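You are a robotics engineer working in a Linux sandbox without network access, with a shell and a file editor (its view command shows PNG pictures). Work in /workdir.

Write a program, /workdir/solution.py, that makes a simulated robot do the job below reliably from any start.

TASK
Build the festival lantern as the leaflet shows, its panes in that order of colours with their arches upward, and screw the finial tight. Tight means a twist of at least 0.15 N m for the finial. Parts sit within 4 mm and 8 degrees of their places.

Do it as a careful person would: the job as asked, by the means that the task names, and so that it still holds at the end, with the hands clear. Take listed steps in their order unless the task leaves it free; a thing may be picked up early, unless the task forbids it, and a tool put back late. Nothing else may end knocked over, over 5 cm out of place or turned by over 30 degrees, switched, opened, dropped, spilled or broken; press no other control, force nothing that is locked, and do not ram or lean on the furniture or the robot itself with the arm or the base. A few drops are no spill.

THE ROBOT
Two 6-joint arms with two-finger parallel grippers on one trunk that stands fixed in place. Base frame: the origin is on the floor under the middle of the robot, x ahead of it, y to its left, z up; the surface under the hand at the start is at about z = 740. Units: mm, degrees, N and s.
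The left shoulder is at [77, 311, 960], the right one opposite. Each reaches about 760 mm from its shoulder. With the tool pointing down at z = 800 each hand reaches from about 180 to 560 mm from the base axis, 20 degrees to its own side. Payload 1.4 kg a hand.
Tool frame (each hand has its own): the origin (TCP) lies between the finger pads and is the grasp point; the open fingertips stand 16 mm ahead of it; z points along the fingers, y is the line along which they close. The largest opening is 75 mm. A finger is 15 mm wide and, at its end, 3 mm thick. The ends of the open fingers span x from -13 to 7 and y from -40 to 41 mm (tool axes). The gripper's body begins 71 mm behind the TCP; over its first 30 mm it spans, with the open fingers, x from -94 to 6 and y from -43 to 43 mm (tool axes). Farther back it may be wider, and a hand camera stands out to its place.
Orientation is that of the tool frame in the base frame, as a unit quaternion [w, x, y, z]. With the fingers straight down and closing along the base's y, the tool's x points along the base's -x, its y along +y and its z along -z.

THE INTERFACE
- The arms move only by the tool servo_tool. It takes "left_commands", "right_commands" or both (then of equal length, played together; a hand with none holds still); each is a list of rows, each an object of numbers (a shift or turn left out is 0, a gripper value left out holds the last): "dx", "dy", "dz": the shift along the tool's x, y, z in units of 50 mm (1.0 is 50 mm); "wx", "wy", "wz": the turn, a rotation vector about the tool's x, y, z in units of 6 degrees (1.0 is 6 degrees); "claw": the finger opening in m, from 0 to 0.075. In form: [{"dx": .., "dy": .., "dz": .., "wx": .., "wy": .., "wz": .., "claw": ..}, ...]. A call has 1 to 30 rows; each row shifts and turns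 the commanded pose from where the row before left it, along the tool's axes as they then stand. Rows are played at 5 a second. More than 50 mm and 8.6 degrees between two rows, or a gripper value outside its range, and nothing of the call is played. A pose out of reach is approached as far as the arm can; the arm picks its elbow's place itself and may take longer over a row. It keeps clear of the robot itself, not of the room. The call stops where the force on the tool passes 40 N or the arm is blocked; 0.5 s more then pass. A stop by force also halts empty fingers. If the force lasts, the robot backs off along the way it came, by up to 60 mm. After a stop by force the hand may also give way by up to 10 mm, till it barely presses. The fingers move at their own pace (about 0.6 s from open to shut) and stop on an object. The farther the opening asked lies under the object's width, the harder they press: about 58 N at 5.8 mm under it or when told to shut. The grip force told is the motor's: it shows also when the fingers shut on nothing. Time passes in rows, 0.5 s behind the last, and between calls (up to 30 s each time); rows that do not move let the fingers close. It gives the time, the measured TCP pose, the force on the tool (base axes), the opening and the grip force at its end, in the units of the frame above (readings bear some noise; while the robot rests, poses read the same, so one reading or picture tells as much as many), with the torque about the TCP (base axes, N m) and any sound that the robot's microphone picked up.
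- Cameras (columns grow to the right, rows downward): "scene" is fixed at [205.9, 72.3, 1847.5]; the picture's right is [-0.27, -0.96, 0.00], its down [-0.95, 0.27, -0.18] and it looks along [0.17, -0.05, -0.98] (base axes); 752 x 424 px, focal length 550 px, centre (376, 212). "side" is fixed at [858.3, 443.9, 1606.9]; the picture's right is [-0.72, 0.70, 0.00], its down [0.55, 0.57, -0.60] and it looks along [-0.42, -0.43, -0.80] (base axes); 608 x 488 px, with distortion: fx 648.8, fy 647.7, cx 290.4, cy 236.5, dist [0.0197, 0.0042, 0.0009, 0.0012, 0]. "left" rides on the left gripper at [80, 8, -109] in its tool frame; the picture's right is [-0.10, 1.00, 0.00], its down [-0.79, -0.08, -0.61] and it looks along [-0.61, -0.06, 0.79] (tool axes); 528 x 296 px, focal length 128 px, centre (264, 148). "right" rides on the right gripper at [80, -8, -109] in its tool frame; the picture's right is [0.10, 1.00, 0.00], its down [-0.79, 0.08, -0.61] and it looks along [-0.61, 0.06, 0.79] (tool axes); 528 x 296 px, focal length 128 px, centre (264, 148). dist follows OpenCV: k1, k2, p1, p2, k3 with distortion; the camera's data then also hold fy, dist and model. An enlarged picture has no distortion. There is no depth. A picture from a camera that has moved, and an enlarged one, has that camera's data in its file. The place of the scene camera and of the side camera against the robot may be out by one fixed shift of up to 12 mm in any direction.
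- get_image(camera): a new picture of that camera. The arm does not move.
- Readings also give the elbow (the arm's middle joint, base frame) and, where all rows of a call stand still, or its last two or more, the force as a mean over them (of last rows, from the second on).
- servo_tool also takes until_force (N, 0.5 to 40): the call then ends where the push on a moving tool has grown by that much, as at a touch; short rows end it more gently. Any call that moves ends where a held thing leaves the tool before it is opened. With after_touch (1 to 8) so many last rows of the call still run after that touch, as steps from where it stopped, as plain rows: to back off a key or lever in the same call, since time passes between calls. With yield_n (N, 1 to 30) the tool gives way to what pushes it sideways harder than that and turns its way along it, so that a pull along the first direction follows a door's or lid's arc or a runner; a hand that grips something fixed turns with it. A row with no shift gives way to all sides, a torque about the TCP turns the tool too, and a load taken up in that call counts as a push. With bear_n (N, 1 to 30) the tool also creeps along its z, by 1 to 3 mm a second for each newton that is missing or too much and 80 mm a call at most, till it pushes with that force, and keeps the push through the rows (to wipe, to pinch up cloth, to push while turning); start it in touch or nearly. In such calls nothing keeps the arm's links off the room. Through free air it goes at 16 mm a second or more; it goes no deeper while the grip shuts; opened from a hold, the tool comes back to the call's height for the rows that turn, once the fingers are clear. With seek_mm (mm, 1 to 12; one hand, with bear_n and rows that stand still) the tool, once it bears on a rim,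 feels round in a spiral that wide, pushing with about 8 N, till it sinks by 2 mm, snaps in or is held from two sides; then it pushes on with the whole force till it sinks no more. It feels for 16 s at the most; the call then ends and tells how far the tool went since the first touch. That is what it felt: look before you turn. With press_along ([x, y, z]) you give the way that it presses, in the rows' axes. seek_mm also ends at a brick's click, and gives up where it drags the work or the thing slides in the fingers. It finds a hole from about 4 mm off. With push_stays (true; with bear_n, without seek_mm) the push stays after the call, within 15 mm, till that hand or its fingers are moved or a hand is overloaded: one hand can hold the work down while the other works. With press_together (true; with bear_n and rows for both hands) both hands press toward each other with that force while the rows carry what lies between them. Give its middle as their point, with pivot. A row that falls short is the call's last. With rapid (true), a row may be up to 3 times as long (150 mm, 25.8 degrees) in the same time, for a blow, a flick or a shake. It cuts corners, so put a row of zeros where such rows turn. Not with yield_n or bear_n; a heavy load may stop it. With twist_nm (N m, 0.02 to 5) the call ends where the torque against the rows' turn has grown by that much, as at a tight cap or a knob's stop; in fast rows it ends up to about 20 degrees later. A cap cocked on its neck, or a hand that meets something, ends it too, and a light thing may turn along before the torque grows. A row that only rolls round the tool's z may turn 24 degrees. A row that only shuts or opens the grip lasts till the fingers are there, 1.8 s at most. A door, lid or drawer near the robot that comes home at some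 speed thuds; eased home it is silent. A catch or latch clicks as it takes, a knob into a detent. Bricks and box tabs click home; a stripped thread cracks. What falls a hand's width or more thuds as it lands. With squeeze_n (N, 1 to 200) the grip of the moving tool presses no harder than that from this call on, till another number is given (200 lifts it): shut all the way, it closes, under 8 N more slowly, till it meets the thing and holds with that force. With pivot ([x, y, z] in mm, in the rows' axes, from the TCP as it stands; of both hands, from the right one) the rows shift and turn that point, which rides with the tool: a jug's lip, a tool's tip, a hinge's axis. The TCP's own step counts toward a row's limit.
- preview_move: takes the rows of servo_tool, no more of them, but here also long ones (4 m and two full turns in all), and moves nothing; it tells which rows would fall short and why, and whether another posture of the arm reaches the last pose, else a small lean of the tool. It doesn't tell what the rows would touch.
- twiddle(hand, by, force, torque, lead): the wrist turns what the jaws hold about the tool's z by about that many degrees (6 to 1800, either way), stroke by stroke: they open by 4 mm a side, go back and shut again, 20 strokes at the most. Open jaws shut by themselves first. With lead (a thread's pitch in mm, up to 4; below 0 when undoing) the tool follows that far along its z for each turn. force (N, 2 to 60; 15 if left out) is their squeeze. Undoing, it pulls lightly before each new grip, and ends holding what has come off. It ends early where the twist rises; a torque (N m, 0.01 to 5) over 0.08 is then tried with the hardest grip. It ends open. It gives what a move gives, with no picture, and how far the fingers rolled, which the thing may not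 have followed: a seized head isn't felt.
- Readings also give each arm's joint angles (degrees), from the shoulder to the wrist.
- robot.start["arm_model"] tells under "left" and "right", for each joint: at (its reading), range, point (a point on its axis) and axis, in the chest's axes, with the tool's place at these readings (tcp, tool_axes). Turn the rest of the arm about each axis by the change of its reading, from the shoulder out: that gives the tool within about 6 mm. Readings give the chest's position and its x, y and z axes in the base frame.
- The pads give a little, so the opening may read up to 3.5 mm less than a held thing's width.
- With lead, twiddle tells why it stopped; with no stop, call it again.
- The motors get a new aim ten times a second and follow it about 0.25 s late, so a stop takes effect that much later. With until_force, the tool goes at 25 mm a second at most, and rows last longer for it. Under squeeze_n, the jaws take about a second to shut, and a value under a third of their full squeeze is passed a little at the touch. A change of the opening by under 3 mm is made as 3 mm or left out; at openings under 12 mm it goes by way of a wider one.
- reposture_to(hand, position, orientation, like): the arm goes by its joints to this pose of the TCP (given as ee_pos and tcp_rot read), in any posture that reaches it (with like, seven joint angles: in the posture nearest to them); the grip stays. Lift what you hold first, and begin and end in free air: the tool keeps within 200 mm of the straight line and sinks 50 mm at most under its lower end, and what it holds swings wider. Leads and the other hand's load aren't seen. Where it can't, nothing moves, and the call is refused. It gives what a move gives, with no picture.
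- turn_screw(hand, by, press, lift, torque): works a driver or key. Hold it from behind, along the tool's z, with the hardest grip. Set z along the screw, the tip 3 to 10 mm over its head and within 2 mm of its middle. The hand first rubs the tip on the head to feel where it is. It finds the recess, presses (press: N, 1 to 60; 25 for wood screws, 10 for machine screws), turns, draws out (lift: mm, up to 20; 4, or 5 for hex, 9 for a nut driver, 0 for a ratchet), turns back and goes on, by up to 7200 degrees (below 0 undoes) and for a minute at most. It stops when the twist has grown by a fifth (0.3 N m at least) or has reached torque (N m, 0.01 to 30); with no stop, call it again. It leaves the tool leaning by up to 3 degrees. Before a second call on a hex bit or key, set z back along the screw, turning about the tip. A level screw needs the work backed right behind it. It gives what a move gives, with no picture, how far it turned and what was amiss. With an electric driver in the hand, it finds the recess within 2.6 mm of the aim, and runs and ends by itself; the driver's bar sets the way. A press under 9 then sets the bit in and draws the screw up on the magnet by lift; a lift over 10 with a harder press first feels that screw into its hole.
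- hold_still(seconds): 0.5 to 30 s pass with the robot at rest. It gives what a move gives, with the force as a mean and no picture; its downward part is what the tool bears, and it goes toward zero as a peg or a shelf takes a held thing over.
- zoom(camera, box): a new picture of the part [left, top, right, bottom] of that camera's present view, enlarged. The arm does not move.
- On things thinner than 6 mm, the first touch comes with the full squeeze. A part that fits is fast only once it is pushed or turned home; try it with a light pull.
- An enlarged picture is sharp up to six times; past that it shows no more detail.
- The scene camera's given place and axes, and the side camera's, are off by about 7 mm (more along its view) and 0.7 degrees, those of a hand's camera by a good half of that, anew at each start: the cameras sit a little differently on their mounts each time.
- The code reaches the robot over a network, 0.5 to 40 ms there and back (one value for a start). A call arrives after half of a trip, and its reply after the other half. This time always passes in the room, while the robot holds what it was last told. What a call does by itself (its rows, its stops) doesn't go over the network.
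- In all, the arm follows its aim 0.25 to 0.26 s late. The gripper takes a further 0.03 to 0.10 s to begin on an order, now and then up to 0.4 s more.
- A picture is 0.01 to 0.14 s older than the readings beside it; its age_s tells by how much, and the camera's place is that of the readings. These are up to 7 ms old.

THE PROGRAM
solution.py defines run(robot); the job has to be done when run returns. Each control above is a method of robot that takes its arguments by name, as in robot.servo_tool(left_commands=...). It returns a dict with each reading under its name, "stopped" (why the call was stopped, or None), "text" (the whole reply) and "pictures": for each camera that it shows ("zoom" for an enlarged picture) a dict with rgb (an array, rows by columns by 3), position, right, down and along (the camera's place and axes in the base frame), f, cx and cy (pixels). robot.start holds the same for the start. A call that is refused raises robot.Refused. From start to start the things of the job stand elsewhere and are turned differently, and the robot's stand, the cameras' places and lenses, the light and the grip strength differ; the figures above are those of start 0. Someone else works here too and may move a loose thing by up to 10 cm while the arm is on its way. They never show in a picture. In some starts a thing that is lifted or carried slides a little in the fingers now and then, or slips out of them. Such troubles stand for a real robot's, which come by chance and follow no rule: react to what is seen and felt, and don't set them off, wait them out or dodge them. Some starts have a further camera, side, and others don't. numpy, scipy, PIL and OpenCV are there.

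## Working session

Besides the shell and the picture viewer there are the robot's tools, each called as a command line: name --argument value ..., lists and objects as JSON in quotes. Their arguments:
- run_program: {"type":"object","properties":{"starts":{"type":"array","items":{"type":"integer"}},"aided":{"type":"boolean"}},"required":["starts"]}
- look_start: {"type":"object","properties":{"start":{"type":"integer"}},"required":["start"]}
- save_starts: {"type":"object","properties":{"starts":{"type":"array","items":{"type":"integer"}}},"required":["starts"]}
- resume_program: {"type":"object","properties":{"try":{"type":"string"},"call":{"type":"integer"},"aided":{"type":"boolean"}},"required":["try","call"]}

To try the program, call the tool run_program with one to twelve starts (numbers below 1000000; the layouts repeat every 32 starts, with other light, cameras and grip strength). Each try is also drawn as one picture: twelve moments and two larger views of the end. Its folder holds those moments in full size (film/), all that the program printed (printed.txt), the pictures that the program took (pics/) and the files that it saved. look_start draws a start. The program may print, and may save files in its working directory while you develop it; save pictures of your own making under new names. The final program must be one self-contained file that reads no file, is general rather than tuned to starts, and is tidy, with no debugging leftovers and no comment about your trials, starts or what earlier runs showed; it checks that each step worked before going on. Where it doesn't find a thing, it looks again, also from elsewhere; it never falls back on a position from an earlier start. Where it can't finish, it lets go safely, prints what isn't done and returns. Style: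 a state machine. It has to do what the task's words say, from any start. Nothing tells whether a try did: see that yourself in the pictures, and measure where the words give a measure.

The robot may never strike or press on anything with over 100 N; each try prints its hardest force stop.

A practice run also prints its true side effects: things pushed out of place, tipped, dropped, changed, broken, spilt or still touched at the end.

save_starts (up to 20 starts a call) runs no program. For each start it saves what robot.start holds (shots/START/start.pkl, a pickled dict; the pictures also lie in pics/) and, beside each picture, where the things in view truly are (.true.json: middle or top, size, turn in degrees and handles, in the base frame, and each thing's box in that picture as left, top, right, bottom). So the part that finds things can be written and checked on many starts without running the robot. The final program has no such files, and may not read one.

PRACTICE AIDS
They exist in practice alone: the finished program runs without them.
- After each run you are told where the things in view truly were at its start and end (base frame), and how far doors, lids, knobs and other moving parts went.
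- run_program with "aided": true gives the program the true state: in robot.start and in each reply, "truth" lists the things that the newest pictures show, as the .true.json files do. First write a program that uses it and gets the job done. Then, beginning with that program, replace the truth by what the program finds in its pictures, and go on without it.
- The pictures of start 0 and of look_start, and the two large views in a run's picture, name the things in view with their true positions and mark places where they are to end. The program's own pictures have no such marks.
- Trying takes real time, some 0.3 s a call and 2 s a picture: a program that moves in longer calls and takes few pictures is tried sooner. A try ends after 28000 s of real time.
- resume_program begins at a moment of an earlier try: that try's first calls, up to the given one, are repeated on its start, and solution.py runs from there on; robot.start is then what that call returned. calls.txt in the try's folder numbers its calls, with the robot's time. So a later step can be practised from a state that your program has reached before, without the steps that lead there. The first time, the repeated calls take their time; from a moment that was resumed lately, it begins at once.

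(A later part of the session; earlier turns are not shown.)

```bash
cd /workdir && cat src/d_vision.py src/e_kit.py src/f_linkage.py
```

```text
# ---------------------------------------------------------------------------- matching models to pictures

class View:
    """A picture, and the body that stands for its camera (x right, y down, z along the view)."""

    def __init__(self, picture, camera, balance):
        self.rgb, self.camera, self.balance = picture['rgb'], camera, balance
        self.f, self.centre = float(picture['f']), np.array([picture['cx'], picture['cy']], float) - 0.5
        self.size = np.array(self.rgb.shape[1::-1])
        self.smooth = cv2.GaussianBlur(self.rgb.astype(np.float32), (0, 0), 0.6)

    def project(self, points):
        local = carry(inverse(self.camera.world), points)
        return self.centre + self.f * local[..., :2] / np.maximum(local[..., 2:], 1e-3)

    def rays(self, pixels):
        flat = (np.asarray(pixels, float) - self.centre) / self.f
        return unit(np.concatenate([flat, np.ones_like(flat[..., :1])], -1)) @ self.camera.world[:3, :3].T

    def on_level(self, pixels, z):
        """The points at height z that show at these pixels."""
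        eye, rays = self.camera.world[:3, 3], self.rays(pixels)
        return eye + rays * ((z - eye[2]) / np.minimum(rays[..., 2:], -1e-6))

    def inside(self, pixels, border=0.0):
        return ((pixels >= border) & (pixels <= self.size - 1 - border)).all(-1)

    def sample(self, pixels):
        pixels = pixels.astype(np.float32)
        return cv2.remap(self.smooth, pixels[..., 0], pixels[..., 1], cv2.INTER_LINEAR, borderMode=cv2.BORDER_REPLICATE)

    def colour(self, pixels):
        return colour_of(self.sample(pixels)) - self.balance

    def cast(self, bodies, pixels):
        """Distance, material and body number of what the models show at these pixels."""
        eye, rays = self.camera.world[:3, 3], self.rays(pixels)
        depth, material, owner = np.full(len(rays), np.inf), np.zeros(len(rays), int), np.full(len(rays), -1)
        for number, body in enumerate(bodies):
            T = body.world
            local_eye, local_rays = (eye - T[:3, 3]) @ T[:3, :3], rays @ T[:3, :3]
            for solid in body.solids:
                to_middle = solid.middle - local_eye
                beyond = to_middle @ to_middle - solid.reach ** 2
                i = np.flatnonzero(local_rays @ to_middle > (math.sqrt(beyond) if beyond > 0 else -np.inf))
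                if len(i):
                    t, face = solid.hit(local_eye, local_rays[i])
                    nearer = t < depth[i]
                    i = i[nearer]
                    depth[i], material[i], owner[i] = t[nearer], face[nearer], number
        return depth, material, owner

    def outline(self, body, spacing):
        """Points along all edges of a body, about spacing pixels apart, and their directions, in its own frame."""
        eye = carry(inverse(body.world), self.camera.world[:3, 3])
        lines = np.concatenate([solid.lines(eye) for solid in body.solids])
        a, along = lines[:, 0] - eye, unit(lines[:, 1] - lines[:, 0])
        start = (a * along).sum(1)
        far = np.linalg.norm(a - start[:, None] * along, axis=1) + 1e-6
        first = np.arctan2(start, far)
        sweep = np.arctan2(start + np.linalg.norm(lines[:, 1] - lines[:, 0], axis=1), far) - first
        i, share = spread(np.round(sweep * self.f / spacing).astype(int))
        points = [lines[i, 0] + along[i] * (far[i] * np.tan(first[i] + share * sweep[i]) - start[i])[:, None]]
        directions = [along[i]]
        circles = np.concatenate([solid.circles for solid in body.solids])
        size = circles[:, 3] * self.f / np.linalg.norm(circles[:, :3] - eye, axis=1)
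        i, share = spread(np.minimum(np.round(2 * math.pi * size / spacing), 200).astype(int))
        cosine, sine = np.cos(2 * math.pi * share), np.sin(2 * math.pi * share)
        points.append(circles[i, :3] + circles[i, 3:] * np.c_[cosine, sine, 0 * sine])
        directions.append(np.c_[-sine, cosine, 0 * sine])
        return np.concatenate(points), np.concatenate(directions)


class Edges:
    """The places where a body's model shows a change of material in a view, and where the picture shows it."""

    REACH = 8

    def __init__(self, view, body, scene, search, spacing):
        self.view, self.body = view, body
        local, directions = view.outline(body, spacing)
        T, eye = body.world, view.camera.world[:3, 3]
        points = carry(T, local)
        pixels = view.project(points)
        i = np.flatnonzero(view.inside(pixels, 3))
        along = unit(view.project(points[i] + 0.01 * directions[i] @ T[:3, :3].T) - pixels[i])
        normal = along[:, ::-1] * [1, -1]
        depth, sides, _ = view.cast(scene, np.r_[pixels[i] - 0.004 * normal, pixels[i] + 0.004 * normal])
        depth, sides = depth.reshape(2, -1), sides.reshape(2, -1)
        keep = (np.abs(depth.min(0) - np.linalg.norm(points[i] - eye, axis=1)) < 1.2) & DISTINCT[sides[0], sides[1]]
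        i, normal, sides = i[keep], normal[keep], sides[:, keep]
        step = max(0.75, search / self.REACH)
        clear = view.cast(scene, np.r_[pixels[i] - 2.6 * step * normal, pixels[i] + 2.6 * step * normal])[1]
        keep = ~DISTINCT[clear.reshape(2, -1), sides].any(0)
        self.index, self.normal, self.sides = i[keep], normal[keep], sides[:, keep]
        self.local, self.found, self.weight = local[self.index], pixels[self.index], np.zeros(len(self.index))
        if len(self.index):
            self.search(step, search)

    def search(self, step, search):
        """Finds the step from the one material to the other across each edge, then its steepest place."""
        half = 3
        offsets = np.arange(-self.REACH - half, self.REACH + half + 1) * step
        colour = self.view.colour(self.found[:, None] + offsets[:, None] * self.normal[:, None])
        votes = vote(colour, self.sides[1][:, None], self.sides[0][:, None])
        count = len(offsets) - 2 * half
        score = sum(votes[:, half + k:half + k + count] - votes[:, half - k:half - k + count] for k in (1, 2, 3)) / 6
        offsets = offsets[half:-half]
        best = (score - 0.25 * (offsets / search) ** 2).argmax(1)
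        self.weight = np.clip((score[np.arange(len(best)), best] - 0.25) / 0.4, 0, 1)
        fine = offsets[best, None] + np.linspace(-3, 3, 13) * step
        rgb = self.view.sample(self.found[:, None] + fine[..., None] * self.normal[:, None])
        change = unit(rgb[:, -3:].mean(1) - rgb[:, :3].mean(1))
        slope = np.maximum(np.einsum('nkc,nc->nk', np.diff(rgb, axis=1), change), 0) ** 2 + 1e-9
        offset = (slope * (fine[:, 1:] + fine[:, :-1]) / 2).sum(1) / slope.sum(1)
        self.found = self.found + offset[:, None] * self.normal

    def misses(self):
        """How far, in pixels, the picture's edges lie from the model's."""
        return ((self.found - self.view.project(carry(self.body.world, self.local))) * self.normal).sum(1)

    def jacobian(self, free):
        """How the model's edges move for steps of the free bodies, each in its own frame."""
        C, points = self.view.camera.world, carry(self.body.world, self.local)
        seen = carry(inverse(C), points)
        pull = np.c_[self.normal, -(self.normal * seen[:, :2]).sum(1) / seen[:, 2]] * self.view.f / seen[:, 2:]
        pull = pull @ C[:3, :3].T
        columns = []
        for body in free:
            sign, T = self.body.rides_on(body) - self.view.camera.rides_on(body), body.world
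            lever = np.cross(points - T[:3, 3], pull) * math.pi / 180
            columns.append(sign * np.c_[pull @ T[:3, :3], lever @ T[:3, :3]])
        return np.concatenate(columns, 1)


class Match:
    """Moves some bodies till the models' edges lie on the pictures' edges.

    free maps each body that may move to how far it may be off: six deviations in its own frame, or a covariance.
    """

    EDGE_NOISE = 1.0

    def __init__(self, views, scene, free, searches, use=None, spacing=5.0):
        self.free = list(free)
        self.start = [body.T.copy() for body in self.free]
        self.prior = np.zeros((6 * len(free), 6 * len(free)))
        for k, doubt in enumerate(free.values()):
            doubt = np.asarray(doubt, float)
            self.prior[6 * k:6 * k + 6, 6 * k:6 * k + 6] = np.linalg.inv(np.diag(doubt ** 2) if doubt.ndim == 1 else doubt)
        self.covariance = np.linalg.inv(self.prior)
        for search in searches:
            self.edges = [Edges(view, body, scene, search, spacing) for view in views for body in use or scene
                          if body.solids and any(body.rides_on(f) != view.camera.rides_on(f) for f in free)]
            self.edges = [edges for edges in self.edges if len(edges.index)]
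            for tolerance in (0.5, 0.3, 0.2, 0.2):
                self.improve(max(0.7, tolerance * search), max(1.0, search / 4))

    def improve(self, tolerance, coarseness):
        drift = np.concatenate([to_step(inverse(start) @ body.T) for start, body in zip(self.start, self.free)])
        normal, pull = self.prior.copy(), -self.prior @ drift
        for edges in self.edges:
            misses, jacobian = edges.misses(), edges.jacobian(self.free)
            weight = edges.weight / (1 + (misses / tolerance) ** 2) ** 2 / (self.EDGE_NOISE * coarseness) ** 2
            normal += jacobian.T @ (jacobian * weight[:, None])
            pull += jacobian.T @ (weight * misses)
        self.covariance = np.linalg.inv(normal)
        for body, step in zip(self.free, (self.covariance @ pull).reshape(-1, 6)):
            body.T = body.T @ from_step(step)

    def doubt(self, body):
        k = 6 * self.free.index(body)
        return self.covariance[k:k + 6, k:k + 6]

    def support(self, body=None, within=1.5):
        """How many edge points (of a body, or of all) the pictures bear out, and what share of them that is."""
        chosen = [edges for edges in self.edges if body is None or edges.body is body]
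        good = sum(float((edges.weight * (np.abs(edges.misses()) < within)).sum()) for edges in chosen)
        return good, good / max(1, sum(len(edges.index) for edges in chosen))


# ---------------------------------------------------------------------------- the kit and the hands

TABLE_Z, TABLE_EDGE = -9.0, -230.0
MAT_LOW, MAT_HIGH = np.array([-200.0, -410.0]), np.array([120.0, 410.0])
FLOOR_Z, RIM_Z = 16.0, 28.0     # the top of the lantern's base, and of its sockets and rails
SOCKET_RADIUS = 66.0
SLOT_RADIUS = SOCKET_RADIUS * math.cos(math.pi / 6)
PILLAR_STANDS = [pose((x, y, 0)) for x in (-100, -25, 50) for y in (145, 200)]
PANE_STANDS = [pose((x, y, 0)) for x in (-100, -25, 50) for y in (272, 352)]
PANE_COLOURS = ('green', 'blue', 'pink')    # as on the leaflet: from the back round to the left, twice


def rail(T, profile, material, faces=()):
    """A bar along y beside a pane's foot, with this profile of (x, z)."""
    return Hull(carry(T, [(x, y, z) for x, z in profile for y in (-22.6, 22.6)]), material, faces)


def fixtures():
    """The table, the board, the lantern's base and the stands."""
    tops = [(UP, 'wood')] + [(polar(1, angle, 0.85), 'wood') for angle in range(0, 360, 60)]
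    base = [Hull(hexagon(76.2, 0) + hexagon(76.2, 14.1) + hexagon(74.6, FLOOR_Z), 'wood side', tops),
            Lathe([(26.4, FLOOR_Z, 'brass side'), (26.4, 20.4, 'brass'), (23.8, 20.4, 'brass side'), (23.8, FLOOR_Z, '')])]
    for angle in range(0, 360, 60):
        base.append(Lathe([(8.5, FLOOR_Z, 'brass side'), (8.5, RIM_Z, 'brass'), (5.8, RIM_Z, 'brass'),
                           (4.8, RIM_Z - 1, 'brass side'), (4.8, FLOOR_Z, '')], polar(SOCKET_RADIUS, angle + 30)))
        for side in (0, 180):
            T = spun(angle + side, polar(SLOT_RADIUS, angle))
            profile = [(2.25, FLOOR_Z), (5.65, FLOOR_Z), (5.65, RIM_Z), (3.65, RIM_Z), (2.25, RIM_Z - 1.4)]
            base.append(rail(T, profile, 'brass side', [(UP, 'brass'), (T[:3, :3] @ [-1, 0, 1], 'brass')]))
    stands = [Lathe([(9.45, 0, 'stand'), (9.45, 11.8, 'stand'), (5, 11.8, 'stand'), (5, 0, '')], T[:3, 3])
              for T in PILLAR_STANDS]
    stands += [rail(T @ spun(side), [(2.4, 0), (5.3, 0), (5.3, 11), (2.4, 11)], 'stand')
               for T in PANE_STANDS for side in (0, 180)]
    return [Body('table', [Hull(box((TABLE_EDGE, -750, -40), (600, 480, TABLE_Z)), 'table')]),
            Body('board', [Hull(box((*MAT_LOW, TABLE_Z), (*MAT_HIGH, 0)), 'board', [(UP, 'mat')])]),
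            Body('base', base), Body('stands', stands)]


def pane_solids(colour):
    arch = [(18, 15.5), (18, 60), (15, 69), (0, 79.5)]
    window = [(x, side * y, z) for x in (-2.05, 2.05) for side in (-1, 1) for y, z in arch]
    return [Hull(box((-2, -23.5, 0), (2, 23.5, 86)), colour, [((1, 0, 0), 'frame'), ((-1, 0, 0), 'frame')]),
            Hull(window, colour)]


SOLIDS = {
    'holder': [Lathe([(0, 0, 'gilt'), (23, 0, 'gilt'), (23, 16, 'brass'), (19.7, 16, 'gilt'), (19.7, 3, 'brass'),
                      (0, 3, '')])],
    'candle': [Lathe([(0, 0, 'wax'), (19, 0, 'wax'), (19, 29.8, 'wax'), (18.1, 30.7, 'wax'), (1.5, 30.7, 'flame'),
                      (4.5, 38.5, 'flame'), (3.6, 45, 'flame'), (0, 52, '')])],
    'pillar': [Lathe([(0, 0, 'gilt'), (4.5, 0, 'gilt'), (4.5, 12, 'wood side'), (7.2, 12, 'wood side'),
                      (7.2, 14.5, 'frame'), (7.2, 19, 'wood side'), (7.2, 83, 'frame'), (7.2, 87.5, 'wood side'),
                      (7.2, 90, 'wood side'), (3.9, 90, 'gilt'), (3.9, 100, 'gilt'), (0.8, 106, 'gilt'), (0, 106, '')])],
    'ring': [Hull(hexagon(71, 0) + hexagon(71, 12), 'wood side', [(UP, 'wood'), (-UP, 'wood')],
                  [(0, 0, 45.8)] + [(*polar(SOCKET_RADIUS, 30 + 60 * k)[:2], 4.5) for k in range(6)])],
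    'dome': [Lathe([(0, 0, 'gilt'), (44, 0, 'gilt'), (44, 7.2, 'gilt'), (52, 7.2, 'gilt'), (52, 10, 'gilt'), (47.6, 10, 'red')]
                   + [(47.6 * math.cos(a), 16 + 36.8 * math.sin(a), 'red') for a in np.linspace(0.02, 1.25, 8)]
                   + [(11.2, 51.9, 'gilt'), (11.2, 54.6, 'gilt'), (8.8, 54.6, 'gilt'), (8.8, 68, 'gilt'),
                      (2.9, 68, 'gilt'), (2.9, 88, 'gilt'), (1.5, 90, 'gilt'), (0, 90, '')])],
    'bead': [Lathe([(3.5, 1.2, 'bead'), (4.8, 0, 'bead'), (9.1, 0, 'bead'), (12.6, 3, 'bead'), (12.6, 11.3, 'bead'),
                    (9.1, 14.3, 'bead'), (4.8, 14.3, 'bead'), (3.5, 13.1, 'finger'), (3.5, 1.2, '')])],
    'finial': [Lathe([(0, 12, 'bore'), (3.3, 12, 'bore'), (3.3, 0, 'gilt'), (12.75, 0, 'gilt'), (12.75, 13.2, 'gilt'),
                      (6, 18.9, 'gilt'), (0.9, 32.8, 'gilt'), (0, 32.8, '')])],
    **{colour: pane_solids(colour) for colour in PANE_COLOURS},
}

FINGER = ((16, -5, 6.7, 2.7), (-11.8, -26.1, 7.4, 7.1), (-44.5, -62, 7, 21.2), (-60, -94, 7, 27))  # z, x, x, thickness


@functools.cache
def hand_solids(gap):
    """The fingers at this opening, the gripper's body and the wrist, in the tool's frame."""
    solids = [Hull(box((-94, -45, -101), (7, 45, -60)), 'finger'), Hull(box((-80, -36, -200), (-10, 36, -101)), 'finger')]
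    for side in (1, -1):
        rings = [[(x, side * (gap / 2 + y), z) for x in (low, high) for y in (0, thick)] for z, low, high, thick in FINGER]
        solids += [Hull(a + b, 'finger') for a, b in zip(rings, rings[1:])]
    return solids

# ---------------------------------------------------------------------------- an arm's joints

class Linkage:
    """The six moving joints of an arm, in the robot's base frame: turn, shoulder, elbow, and three at the wrist."""

    MOVING = [0, 1, 3, 4, 5, 6]

    def __init__(self, model, chest):
        self.rest = np.array(model['at'])[self.MOVING]
        self.limits = np.array(model['range'])[self.MOVING]
        self.points = carry(chest, np.array(model['point'])[self.MOVING])
        self.axes = unit(np.array(model['axis'])[self.MOVING] @ chest[:3, :3].T)
        self.tool = chest @ pose(model['tcp'], squared(np.array(model['tool_axes']).T))
        foot, shoulder, elbow, wrist, hinge, roll = self.points
        self.sense = np.sign(self.axes[0, 2])
        self.root = np.array([foot[0], foot[1], shoulder[2]])
        self.offset = norm(shoulder - self.root)
        self.upper, self.fore = norm(elbow - shoulder), norm(wrist - elbow)
        self.kink = angle_between(wrist - elbow, UP) - self.rest[1] - self.rest[2]
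        crossing = hinge + self.axes[4] * ((roll - hinge) @ self.axes[4])
        self.neck, self.crossing = norm(crossing - wrist), carry(inverse(self.tool), crossing)

    def chain(self, joints):
        """The tool's pose, and a point and the direction of each joint's axis."""
        T, points, axes = np.eye(4), [], []
        for point, axis, angle in zip(self.points, self.axes, joints - self.rest):
            points.append(carry(T, point))
            axes.append(T[:3, :3] @ axis)
            rotation = turn(axis * angle)
            T = T @ pose(point - rotation @ point, rotation)
        return T @ self.tool, np.array(points), np.array(axes)

    def solve(self, T):
        """The joint angles for a tool pose, or for a stack of them; NaN where it is out of reach."""
        x, z = T[..., :3, 0], T[..., :3, 2]
        wrist = T[..., :3, 3] + T[..., :3, :3] @ self.crossing - self.root
        azimuth = np.arctan2(wrist[..., 1], wrist[..., 0])
        cosine, sine = np.cos(azimuth), np.sin(azimuth)
        pitch = (np.arctan2(z[..., 0] * cosine + z[..., 1] * sine, z[..., 2]) + math.pi / 4) % (2 * math.pi) - math.pi / 4
        lean = np.arcsin(np.clip(z[..., 1] * cosine - z[..., 0] * sine, -1, 1))
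        plain = np.stack([np.cos(pitch) * cosine, np.cos(pitch) * sine, -np.sin(pitch)], -1)
        roll = np.arctan2((x * np.cross(z, plain)).sum(-1), (x * plain).sum(-1))
        out = np.hypot(wrist[..., 0], wrist[..., 1]) - self.offset - self.neck * np.sin(pitch)
        up = wrist[..., 2] - self.neck * np.cos(pitch)
        with np.errstate(invalid='ignore'):
            bend = np.arccos((out ** 2 + up ** 2 - self.upper ** 2 - self.fore ** 2) / (2 * self.upper * self.fore))
        shoulder = np.arctan2(out, up) - np.arctan2(self.fore * np.sin(bend), self.upper + self.fore * np.cos(bend))
        elbow = bend - math.radians(self.kink)
        return np.degrees(np.stack([self.sense * azimuth, shoulder, elbow, pitch - shoulder - elbow,
                                    math.pi / 2 - self.sense * lean, self.sense * roll], -1))

    def margin(self, joints):
        """How far the joints are from their limits, and the elbow from straight."""
        room = np.minimum(joints - self.limits[:, 0], self.limits[:, 1] - joints).min(-1)
        return np.nan_to_num(np.minimum(room, (joints[..., 2] + self.kink - 14) / 1.5), nan=-99)
```

```bash
cd /workdir && cat src/g_find.py src/b2_colours.py | cut -c1-170
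```

```text
# ---------------------------------------------------------------------------- finding things

UPRIGHT, UPSIDE_DOWN, LYING = np.eye(3), turn([180, 0, 0]), turn([0, 90, 0])
RESTS = {   # the ways each part can lie, with the headings that differ
    'holder': [(UPRIGHT, 1), (UPSIDE_DOWN, 1), (LYING, 12)], 'candle': [(UPRIGHT, 1), (LYING, 24)],
    'pillar': [(UPRIGHT, 1), (LYING, 48)], 'ring': [(UPRIGHT @ turn([0, 0, 10 * k]), 1) for k in range(6)],
    'dome': [(UPRIGHT, 1), (turn([0, 140, 0]), 24)], 'bead': [(UPRIGHT, 1), (LYING, 12)],
    'finial': [(UPRIGHT, 1), (LYING, 24)], **{colour: [(UPRIGHT, 24), (LYING, 36)] for colour in PANE_COLOURS},
}


class Part(Body):
    """A loose part. Its origin is in the middle of its underside."""

    def __init__(self, name, T=None):
        super().__init__(name, SOLIDS[name], T)
        self.middle = self.solids[0].middle
        self.skin = np.concatenate([solid.skin(3.0) for solid in self.solids])
        self.radius = np.linalg.norm(self.skin - self.middle, axis=1).max()

    @property
    def centre(self):
        return carry(self.world, self.middle)

    def doubt(self, shift, tilt, spin=None):
        """A covariance of its pose, for shifts along the world's axes and turns about its own middle."""
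        lever = np.eye(6)
        lever[:3, 3:] = np.cross(self.middle, np.eye(3)).T * math.pi / 180
        axes = np.kron(np.eye(2), self.world[:3, :3].T)
        spread = np.r_[np.broadcast_to(shift, 3), tilt, tilt, tilt if spin is None else spin]
        return lever @ axes @ np.diag(spread ** 2) @ axes.T @ lever.T

    def height_over_ground(self, T):
        points = carry(T, self.skin)
        return float((points[:, 2] - ground(points)).min())

    def resting(self, place, rotation):
        """Its pose on the ground with its middle over this place, leaning on the mat's edge where it would."""
        beyond = np.r_[MAT_LOW - place[:2], place[:2] - MAT_HIGH]
        axis = [(0, -1, 0), (1, 0, 0), (0, 1, 0), (-1, 0, 0)][beyond.argmax()]
        poses = []
        for lean in (0, 5, 9, 14, 19, 25) if -3 < beyond.max() < self.radius else (0,):
            leaning = turn(np.multiply(axis, lean)) @ rotation
            T = pose(np.r_[place[:2], 0] - leaning @ self.middle, leaning)
            poses.append(shifted(T, -self.height_over_ground(T) * UP))
        return min(poses, key=lambda T: carry(T, self.middle)[2])


def ground(points):
    """The height of the table, the mat or the lantern's base under each point."""
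    flat = np.asarray(points)[..., :2]
    on_base = (np.abs(flat @ np.array([polar(1, angle)[:2] for angle in (0, 60, 120)]).T) < 76).all(-1)
    return np.where(on_base, FLOOR_Z, np.where(((flat > MAT_LOW) & (flat < MAT_HIGH)).all(-1), 0.0, TABLE_Z))


def find_board(view, height):
    """The board's pose in the frame of the view's camera, from the outline of its blue mat at about this height."""
    cell = 6.0
    x, y = np.mgrid[0:1000:cell, -900:900:cell]
    pixels = view.project(np.stack([x, y, np.full_like(x, height)], -1))
    blue = np.tanh(likelihood(view.colour(pixels), MATERIAL['mat']) - 1.0) * view.inside(pixels)
    best = (-np.inf, None)
    for yaw in range(-30, 31, 2):
        around = np.mgrid[-50:51, -90:91].transpose(1, 2, 0) * cell @ turn([0, 0, yaw])[:2, :2]
        beyond = np.maximum(MAT_LOW - around, around - MAT_HIGH).max(-1)
        shape = np.where(beyond < 0, 1.0, -1.0) * (np.abs(beyond) < 40)
        score = cv2.filter2D(blue.astype(np.float32), -1, shape.astype(np.float32), borderType=cv2.BORDER_CONSTANT)
        i = np.unravel_index(score.argmax(), score.shape)
        best = max(best, (score[i], spun(yaw, (x[i], y[i], height))), key=lambda pair: pair[0])
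    return best[1]


def window(view, part, wider, cells):
    """A square grid of pixels round a part, and the size in mm of one of its cells at the part's distance."""
    far = max(carry(inverse(view.camera.world), part.centre)[2], 1.1 * part.radius)
    middle = view.project(part.centre)
    half = wider * part.radius * view.f / far * math.hypot(1, norm(middle - view.centre) / view.f)
    steps = np.linspace(-half, half, cells)
    return middle + np.stack(np.meshgrid(steps, steps), -1), 2 * half / (cells - 1) * far / view.f


def evidence(view, part, others):
    """How much of a part's area in a view (in mm²) looks like it rather than like what lies behind; and that area."""
    pixels, cell = window(view, part, 1.15, 64)
    pixels = pixels[view.inside(pixels)]
    depth, material, _ = view.cast([part], pixels)
    pixels, material, depth = (each[np.isfinite(depth)] for each in (pixels, material, depth))
    behind_depth, behind, _ = view.cast(others, pixels)
    shows = (depth < behind_depth) & (material != behind)
    if not shows.any():
        return 0.0, 0.0
    votes = vote(view.colour(pixels[shows][None])[0], material[shows], behind[shows])
    return float(votes.sum()) * cell ** 2, int(shows.sum()) * cell ** 2


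def likely_places(view, part, others, low, high, count):
    """Places between two corners where a view has the part's colours and the other models do not explain them."""
    cell = 3.0
    x, y = np.mgrid[low[0]:high[0]:cell, low[1]:high[1]:cell]
    points = np.stack([x, y, ground(np.stack([x, y], -1)) + 8.0], -1)
    pixels = view.project(points)
    shows = view.inside(pixels)
    if not shows.any():
        return []
    behind, colour = view.cast(others, pixels[shows])[1], view.colour(pixels)[shows]
    materials = {int(material) for solid in part.solids for material in solid.material} - {MATERIAL['finger'], MATERIAL['bore']}
    gain = np.zeros(x.shape, np.float32)
    gain[shows] = np.max([vote(colour, material, behind) for material in materials], 0) * (behind != MATERIAL['other'])
    spot, around = (cv2.GaussianBlur(np.maximum(gain, 0), (0, 0), size * part.radius / cell) for size in (0.45, 1.3))
    gain = spot - around
    places = []
    while len(places) < count and gain.max() > 0.03:
        i = np.unravel_index(gain.argmax(), gain.shape)
        places.append((float(gain[i]), view, points[i]))
        gain[np.hypot(x - x[i], y - y[i]) < 1.3 * part.radius] = 0
    return places


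def likely_poses(view, part, others, place):
    """For each way that a part can lie, the pose near a place that suits a view best; for two headings if they differ."""
    part.T = part.resting(place, UPRIGHT)
    part.T = shifted(part.T, view.on_level(view.project(place), part.centre[2]) - part.centre)
    place = part.centre
    pixels, _ = window(view, part, 2.0, 72)
    colour, (behind_depth, behind, _) = view.colour(pixels), view.cast(others, pixels.reshape(-1, 2))
    shows = view.inside(pixels) & (behind_depth.reshape(72, 72) > norm(place - view.camera.world[:3, 3]) - 2 * part.radius)
    votes = {int(material): (vote(colour, material, behind.reshape(72, 72)) * shows).astype(np.float32)
             for solid in part.solids for material in solid.material}
    found = []
    for rest, headings in RESTS[part.name]:
        tried = []
        for k in range(headings):
            rotation = turn([0, 0, 360 * k / headings]) @ rest
            part.T = part.resting(place, rotation)
            depth, material, _ = view.cast([part], pixels[14:-14, 14:-14].reshape(-1, 2))
            material = np.where(np.isfinite(depth), material, -1).reshape(44, 44)
            score = sum(cv2.matchTemplate(votes[m], (material == m).astype(np.float32), cv2.TM_CCORR) for m in votes)
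            row, column = np.unravel_index(score.argmax(), score.shape)
            moved = view.on_level(view.project(part.centre) + pixels[row, column] - pixels[14, 14], part.centre[2])
            tried.append((float(score.max()), part.resting(moved, rotation)))
        best = max(range(headings), key=lambda k: tried[k][0])
        found += [(tried[k][0], view, tried[k][1]) for k in {best, (best + headings // 2) % headings}]
    return found


def settle(views, part, others, coarse):
    """Matches a resting part to the views. Gives how well they bear it out, as an area and as two shares."""
    for searches, shift, tilt in (([14, 9, 6], (6, 6, 2), 8), ([6, 4], (3, 3, 1.5), 8))[not coarse:]:
        match = Match(views, others + [part], {part: part.doubt(shift, tilt, 12)}, searches, [part], 3.0)
        sight = unit(part.centre - views[0].camera.world[:3, 3])
        part.T = shifted(part.T, sight * np.clip(part.height_over_ground(part.T) / max(-sight[2], 0.5), -8, 8))
    good, area = np.sum([evidence(view, part, others) for view in views], 0)
    return good, good / max(area, 1.0), match.support(within=2.0)[1]


def find_part(views, part, others, low, high):
    """Searches the views for a part that rests between two corners. Sets its pose and tells whether it was found."""
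    before = part.T
    places = [place for view in views for place in likely_places(view, part, others, low, high, 4)]
    poses = [each for _, view, place in sorted(places, key=lambda each: -each[0])[:7]
             for each in likely_poses(view, part, others, place)]
    best = (0.0, None)
    for _, view, T in sorted(poses, key=lambda each: -each[0])[:10]:
        part.T = T
        good, share, edges = settle([view], part, others, True)
        if share > 0.35 and edges > 0.4 and good > 0.25 * part.radius ** 2:
            usual = 0.7 if part.name == 'holder' and part.T[2, 2] < 0.8 else 1.0
            best = max(best, (good * edges * usual, part.T), key=lambda pair: pair[0])
    part.T = before if best[1] is None else best[1]
    return best[1] is not None

# ---------------------------------------------------------------------------- colours

# Each material has two typical looks, relative to the blue mat in the same picture:
# (share, mean, deviations, correlations) of the logarithms of red / green, blue / green and green.
COLOURS = {
    'other': [(0.50, (0.160, -0.200, -0.60), (0.150, 0.150, 0.60), (-0.60, 0.00, 0.00)),
              (0.50, (0.150, -0.200, 0.45), (0.070, 0.090, 0.35), (-0.60, 0.00, 0.00))],
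    'mat': [(0.11, (0.004, -0.011, -0.61), (0.022, 0.024, 0.18), (-0.21, -0.11, 0.12)),
            (0.89, (-0.000, 0.001, -0.02), (0.018, 0.019, 0.13), (-0.24, -0.08, 0.07))],
    'table': [(0.04, (0.253, -0.346, -0.51), (0.032, 0.054, 0.23), (-0.77, 0.01, 0.02)),
              (0.96, (0.250, -0.341, 0.22), (0.021, 0.025, 0.17), (-0.46, -0.56, 0.36))],
    'board': [(0.60, (0.290, -0.400, -1.00), (0.040, 0.060, 0.30), (-0.30, 0.00, 0.00)),
              (0.40, (0.280, -0.380, -0.30), (0.040, 0.060, 0.30), (-0.30, 0.00, 0.00))],
    'wood': [(0.54, (0.520, -0.418, -0.48), (0.054, 0.063, 0.21), (-0.78, 0.46, -0.21)),
             (0.46, (0.442, -0.326, -0.26), (0.077, 0.063, 0.21), (-0.90, -0.62, 0.54))],
    'wood side': [(0.74, (0.554, -0.344, -1.16), (0.055, 0.082, 0.23), (-0.63, -0.07, -0.24)),
                  (0.26, (0.395, -0.165, -1.01), (0.103, 0.072, 0.30), (-0.76, -0.48, 0.13))],
    'bore': [(0.60, (0.540, -0.320, -2.10), (0.160, 0.150, 0.40), (-0.50, 0.30, -0.40)),
             (0.40, (0.550, -0.450, -1.40), (0.140, 0.250, 0.35), (-0.50, 0.00, 0.00))],
    'brass': [(0.84, (0.355, -0.907, 0.16), (0.046, 0.088, 0.25), (-0.82, -0.76, 0.62)),
              (0.16, (0.059, -0.282, 0.85), (0.041, 0.191, 0.11), (-0.59, -0.08, 0.09))],
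    'brass side': [(0.18, (0.841, -1.171, -1.51), (0.163, 0.263, 0.36), (0.54, -0.76, -0.84)),
                   (0.82, (0.696, -1.190, -0.86), (0.115, 0.201, 0.29), (-0.76, -0.64, 0.44))],
    'gilt': [(0.24, (0.408, -0.813, -0.51), (0.175, 0.174, 0.21), (-0.60, -0.21, 0.05)),
             (0.76, (0.359, -0.862, -0.10), (0.069, 0.181, 0.32), (-0.80, -0.65, 0.44))],
    'frame': [(0.06, (0.183, -0.413, -0.21), (0.449, 0.273, 0.44), (0.53, -0.41, 0.04)),
              (0.94, (0.316, -0.687, 0.00), (0.035, 0.097, 0.18), (-0.55, -0.41, 0.17))],
    'flame': [(0.52, (0.479, -0.949, -0.17), (0.018, 0.048, 0.21), (-0.23, -0.18, 0.02)),
              (0.48, (0.416, -0.835, 0.23), (0.045, 0.146, 0.26), (-0.67, -0.11, -0.52))],
    'stand': [(0.56, (0.293, -0.363, -0.95), (0.036, 0.054, 0.21), (-0.61, -0.16, 0.09)),
              (0.44, (0.279, -0.347, -0.61), (0.054, 0.078, 0.34), (-0.89, -0.29, 0.24))],
    'finger': [(0.92, (0.159, -0.178, -0.79), (0.032, 0.044, 0.19), (-0.55, -0.09, -0.11)),
               (0.08, (0.141, -0.183, 0.13), (0.084, 0.115, 0.34), (-0.97, 0.02, -0.07))],
    'wax': [(0.29, (0.210, -0.342, -0.11), (0.020, 0.027, 0.24), (-0.38, -0.19, 0.17)),
            (0.71, (0.183, -0.310, 0.55), (0.019, 0.026, 0.23), (-0.48, -0.57, 0.65))],
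    'bead': [(0.30, (0.146, -0.193, 0.21), (0.027, 0.044, 0.26), (-0.73, -0.04, -0.10)),
             (0.70, (0.126, -0.181, 0.70), (0.022, 0.021, 0.13), (-0.40, -0.36, 0.14))],
    'red': [(0.69, (1.286, -0.098, -0.77), (0.143, 0.052, 0.19), (0.68, -0.72, -0.46)),
            (0.31, (0.901, -0.145, -0.56), (0.246, 0.054, 0.45), (0.11, -0.83, 0.11))],
    'pink': [(0.43, (0.608, 0.074, -0.39), (0.117, 0.071, 0.19), (0.76, -0.42, -0.31)),
             (0.57, (0.669, -0.000, -0.34), (0.108, 0.088, 0.21), (0.73, -0.73, -0.50))],
    'blue': [(0.29, (-0.161, 0.447, -0.79), (0.139, 0.112, 0.18), (-0.87, 0.22, -0.24)),
             (0.71, (0.028, 0.194, -0.44), (0.085, 0.128, 0.26), (-0.80, 0.39, -0.61))],
    'green': [(0.33, (-0.545, -0.625, -0.46), (0.298, 0.103, 0.13), (0.36, 0.14, 0.30)),
              (0.67, (-0.166, -0.448, -0.28), (0.148, 0.114, 0.21), (0.03, 0.59, 0.17))],
}
MATERIAL = {name: number for number, name in enumerate(COLOURS)}
LOOK_SHARE, LOOK_MEAN, LOOK_DEVIATION, LOOK_CORRELATION = (
    np.array([[look[k] for look in looks] for looks in COLOURS.values()]) for k in range(4))
LOOK_SPREAD = LOOK_DEVIATION[..., None] * np.linalg.cholesky(
    np.insert(LOOK_CORRELATION, 0, 1.0, -1)[..., [[0, 1, 2], [1, 0, 3], [2, 3, 0]]])
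LOOK_WHITEN = np.linalg.inv(LOOK_SPREAD)
LOOK_PEAK = np.log(LOOK_SHARE * np.linalg.det(LOOK_WHITEN)) + 2.0


def colour_of(rgb):
    """Two colour ratios and the brightness, all as logarithms."""
    logs = np.log(np.asarray(rgb, np.float32) + 6.0)
    return np.stack([logs[..., 0] - logs[..., 1], logs[..., 2] - logs[..., 1], logs[..., 1]], -1)


def mat_colour(rgb):
    """The colour of the blue mat in a picture, which serves as its white balance; None if too little shows."""
    colour = colour_of(cv2.blur(rgb, (5, 5))[::3, ::3]).reshape(-1, 3)
    blue = colour[:, 1] - colour[:, 0]
    colour = colour[(blue > -0.02) & (blue < 0.42) & (colour[:, 1] > 0.0) & (np.abs(colour[:, 2] - 4.55) < 0.55)]
    if len(colour) < 300:
        return None
    return np.median(colour[colour[:, 2] >= np.median(colour[:, 2])], 0)


def likelihood(colour, material):
    """How well colours (relative to the mat's) suit materials, as a logarithm; 0 is no better than chance."""
    off = np.einsum('...ij,...j->...i', LOOK_WHITEN[material], colour[..., None, :] - LOOK_MEAN[material])
    return np.maximum((LOOK_PEAK[material] - 3.5 * np.log1p((off ** 2).sum(-1) / 4.0)).max(-1), 0.0)


def vote(colour, material, other):
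    """From 1, where a colour speaks for a material, to -1, where it speaks for the other."""
    return np.tanh((likelihood(colour, material) - likelihood(colour, other)) / 2)


def distinct_pairs():
    """Which two materials differ enough for the edge between them to show."""
    numbers = np.arange(len(COLOURS))
    typical = LOOK_MEAN[:, :, None] + 1.5 * np.r_[np.eye(3), -np.eye(3)] @ LOOK_SPREAD.swapaxes(-1, -2)
    votes = vote(typical[:, None], numbers[:, None, None, None], numbers[:, None, None])
    clarity = (votes.mean(-1) * LOOK_SHARE[:, None]).sum(-1)
    return clarity + clarity.T > 1.5


DISTINCT = distinct_pairs()
DISTINCT[MATERIAL['table'], MATERIAL['other']] = DISTINCT[MATERIAL['other'], MATERIAL['table']] = False   # it ends anywhere
```

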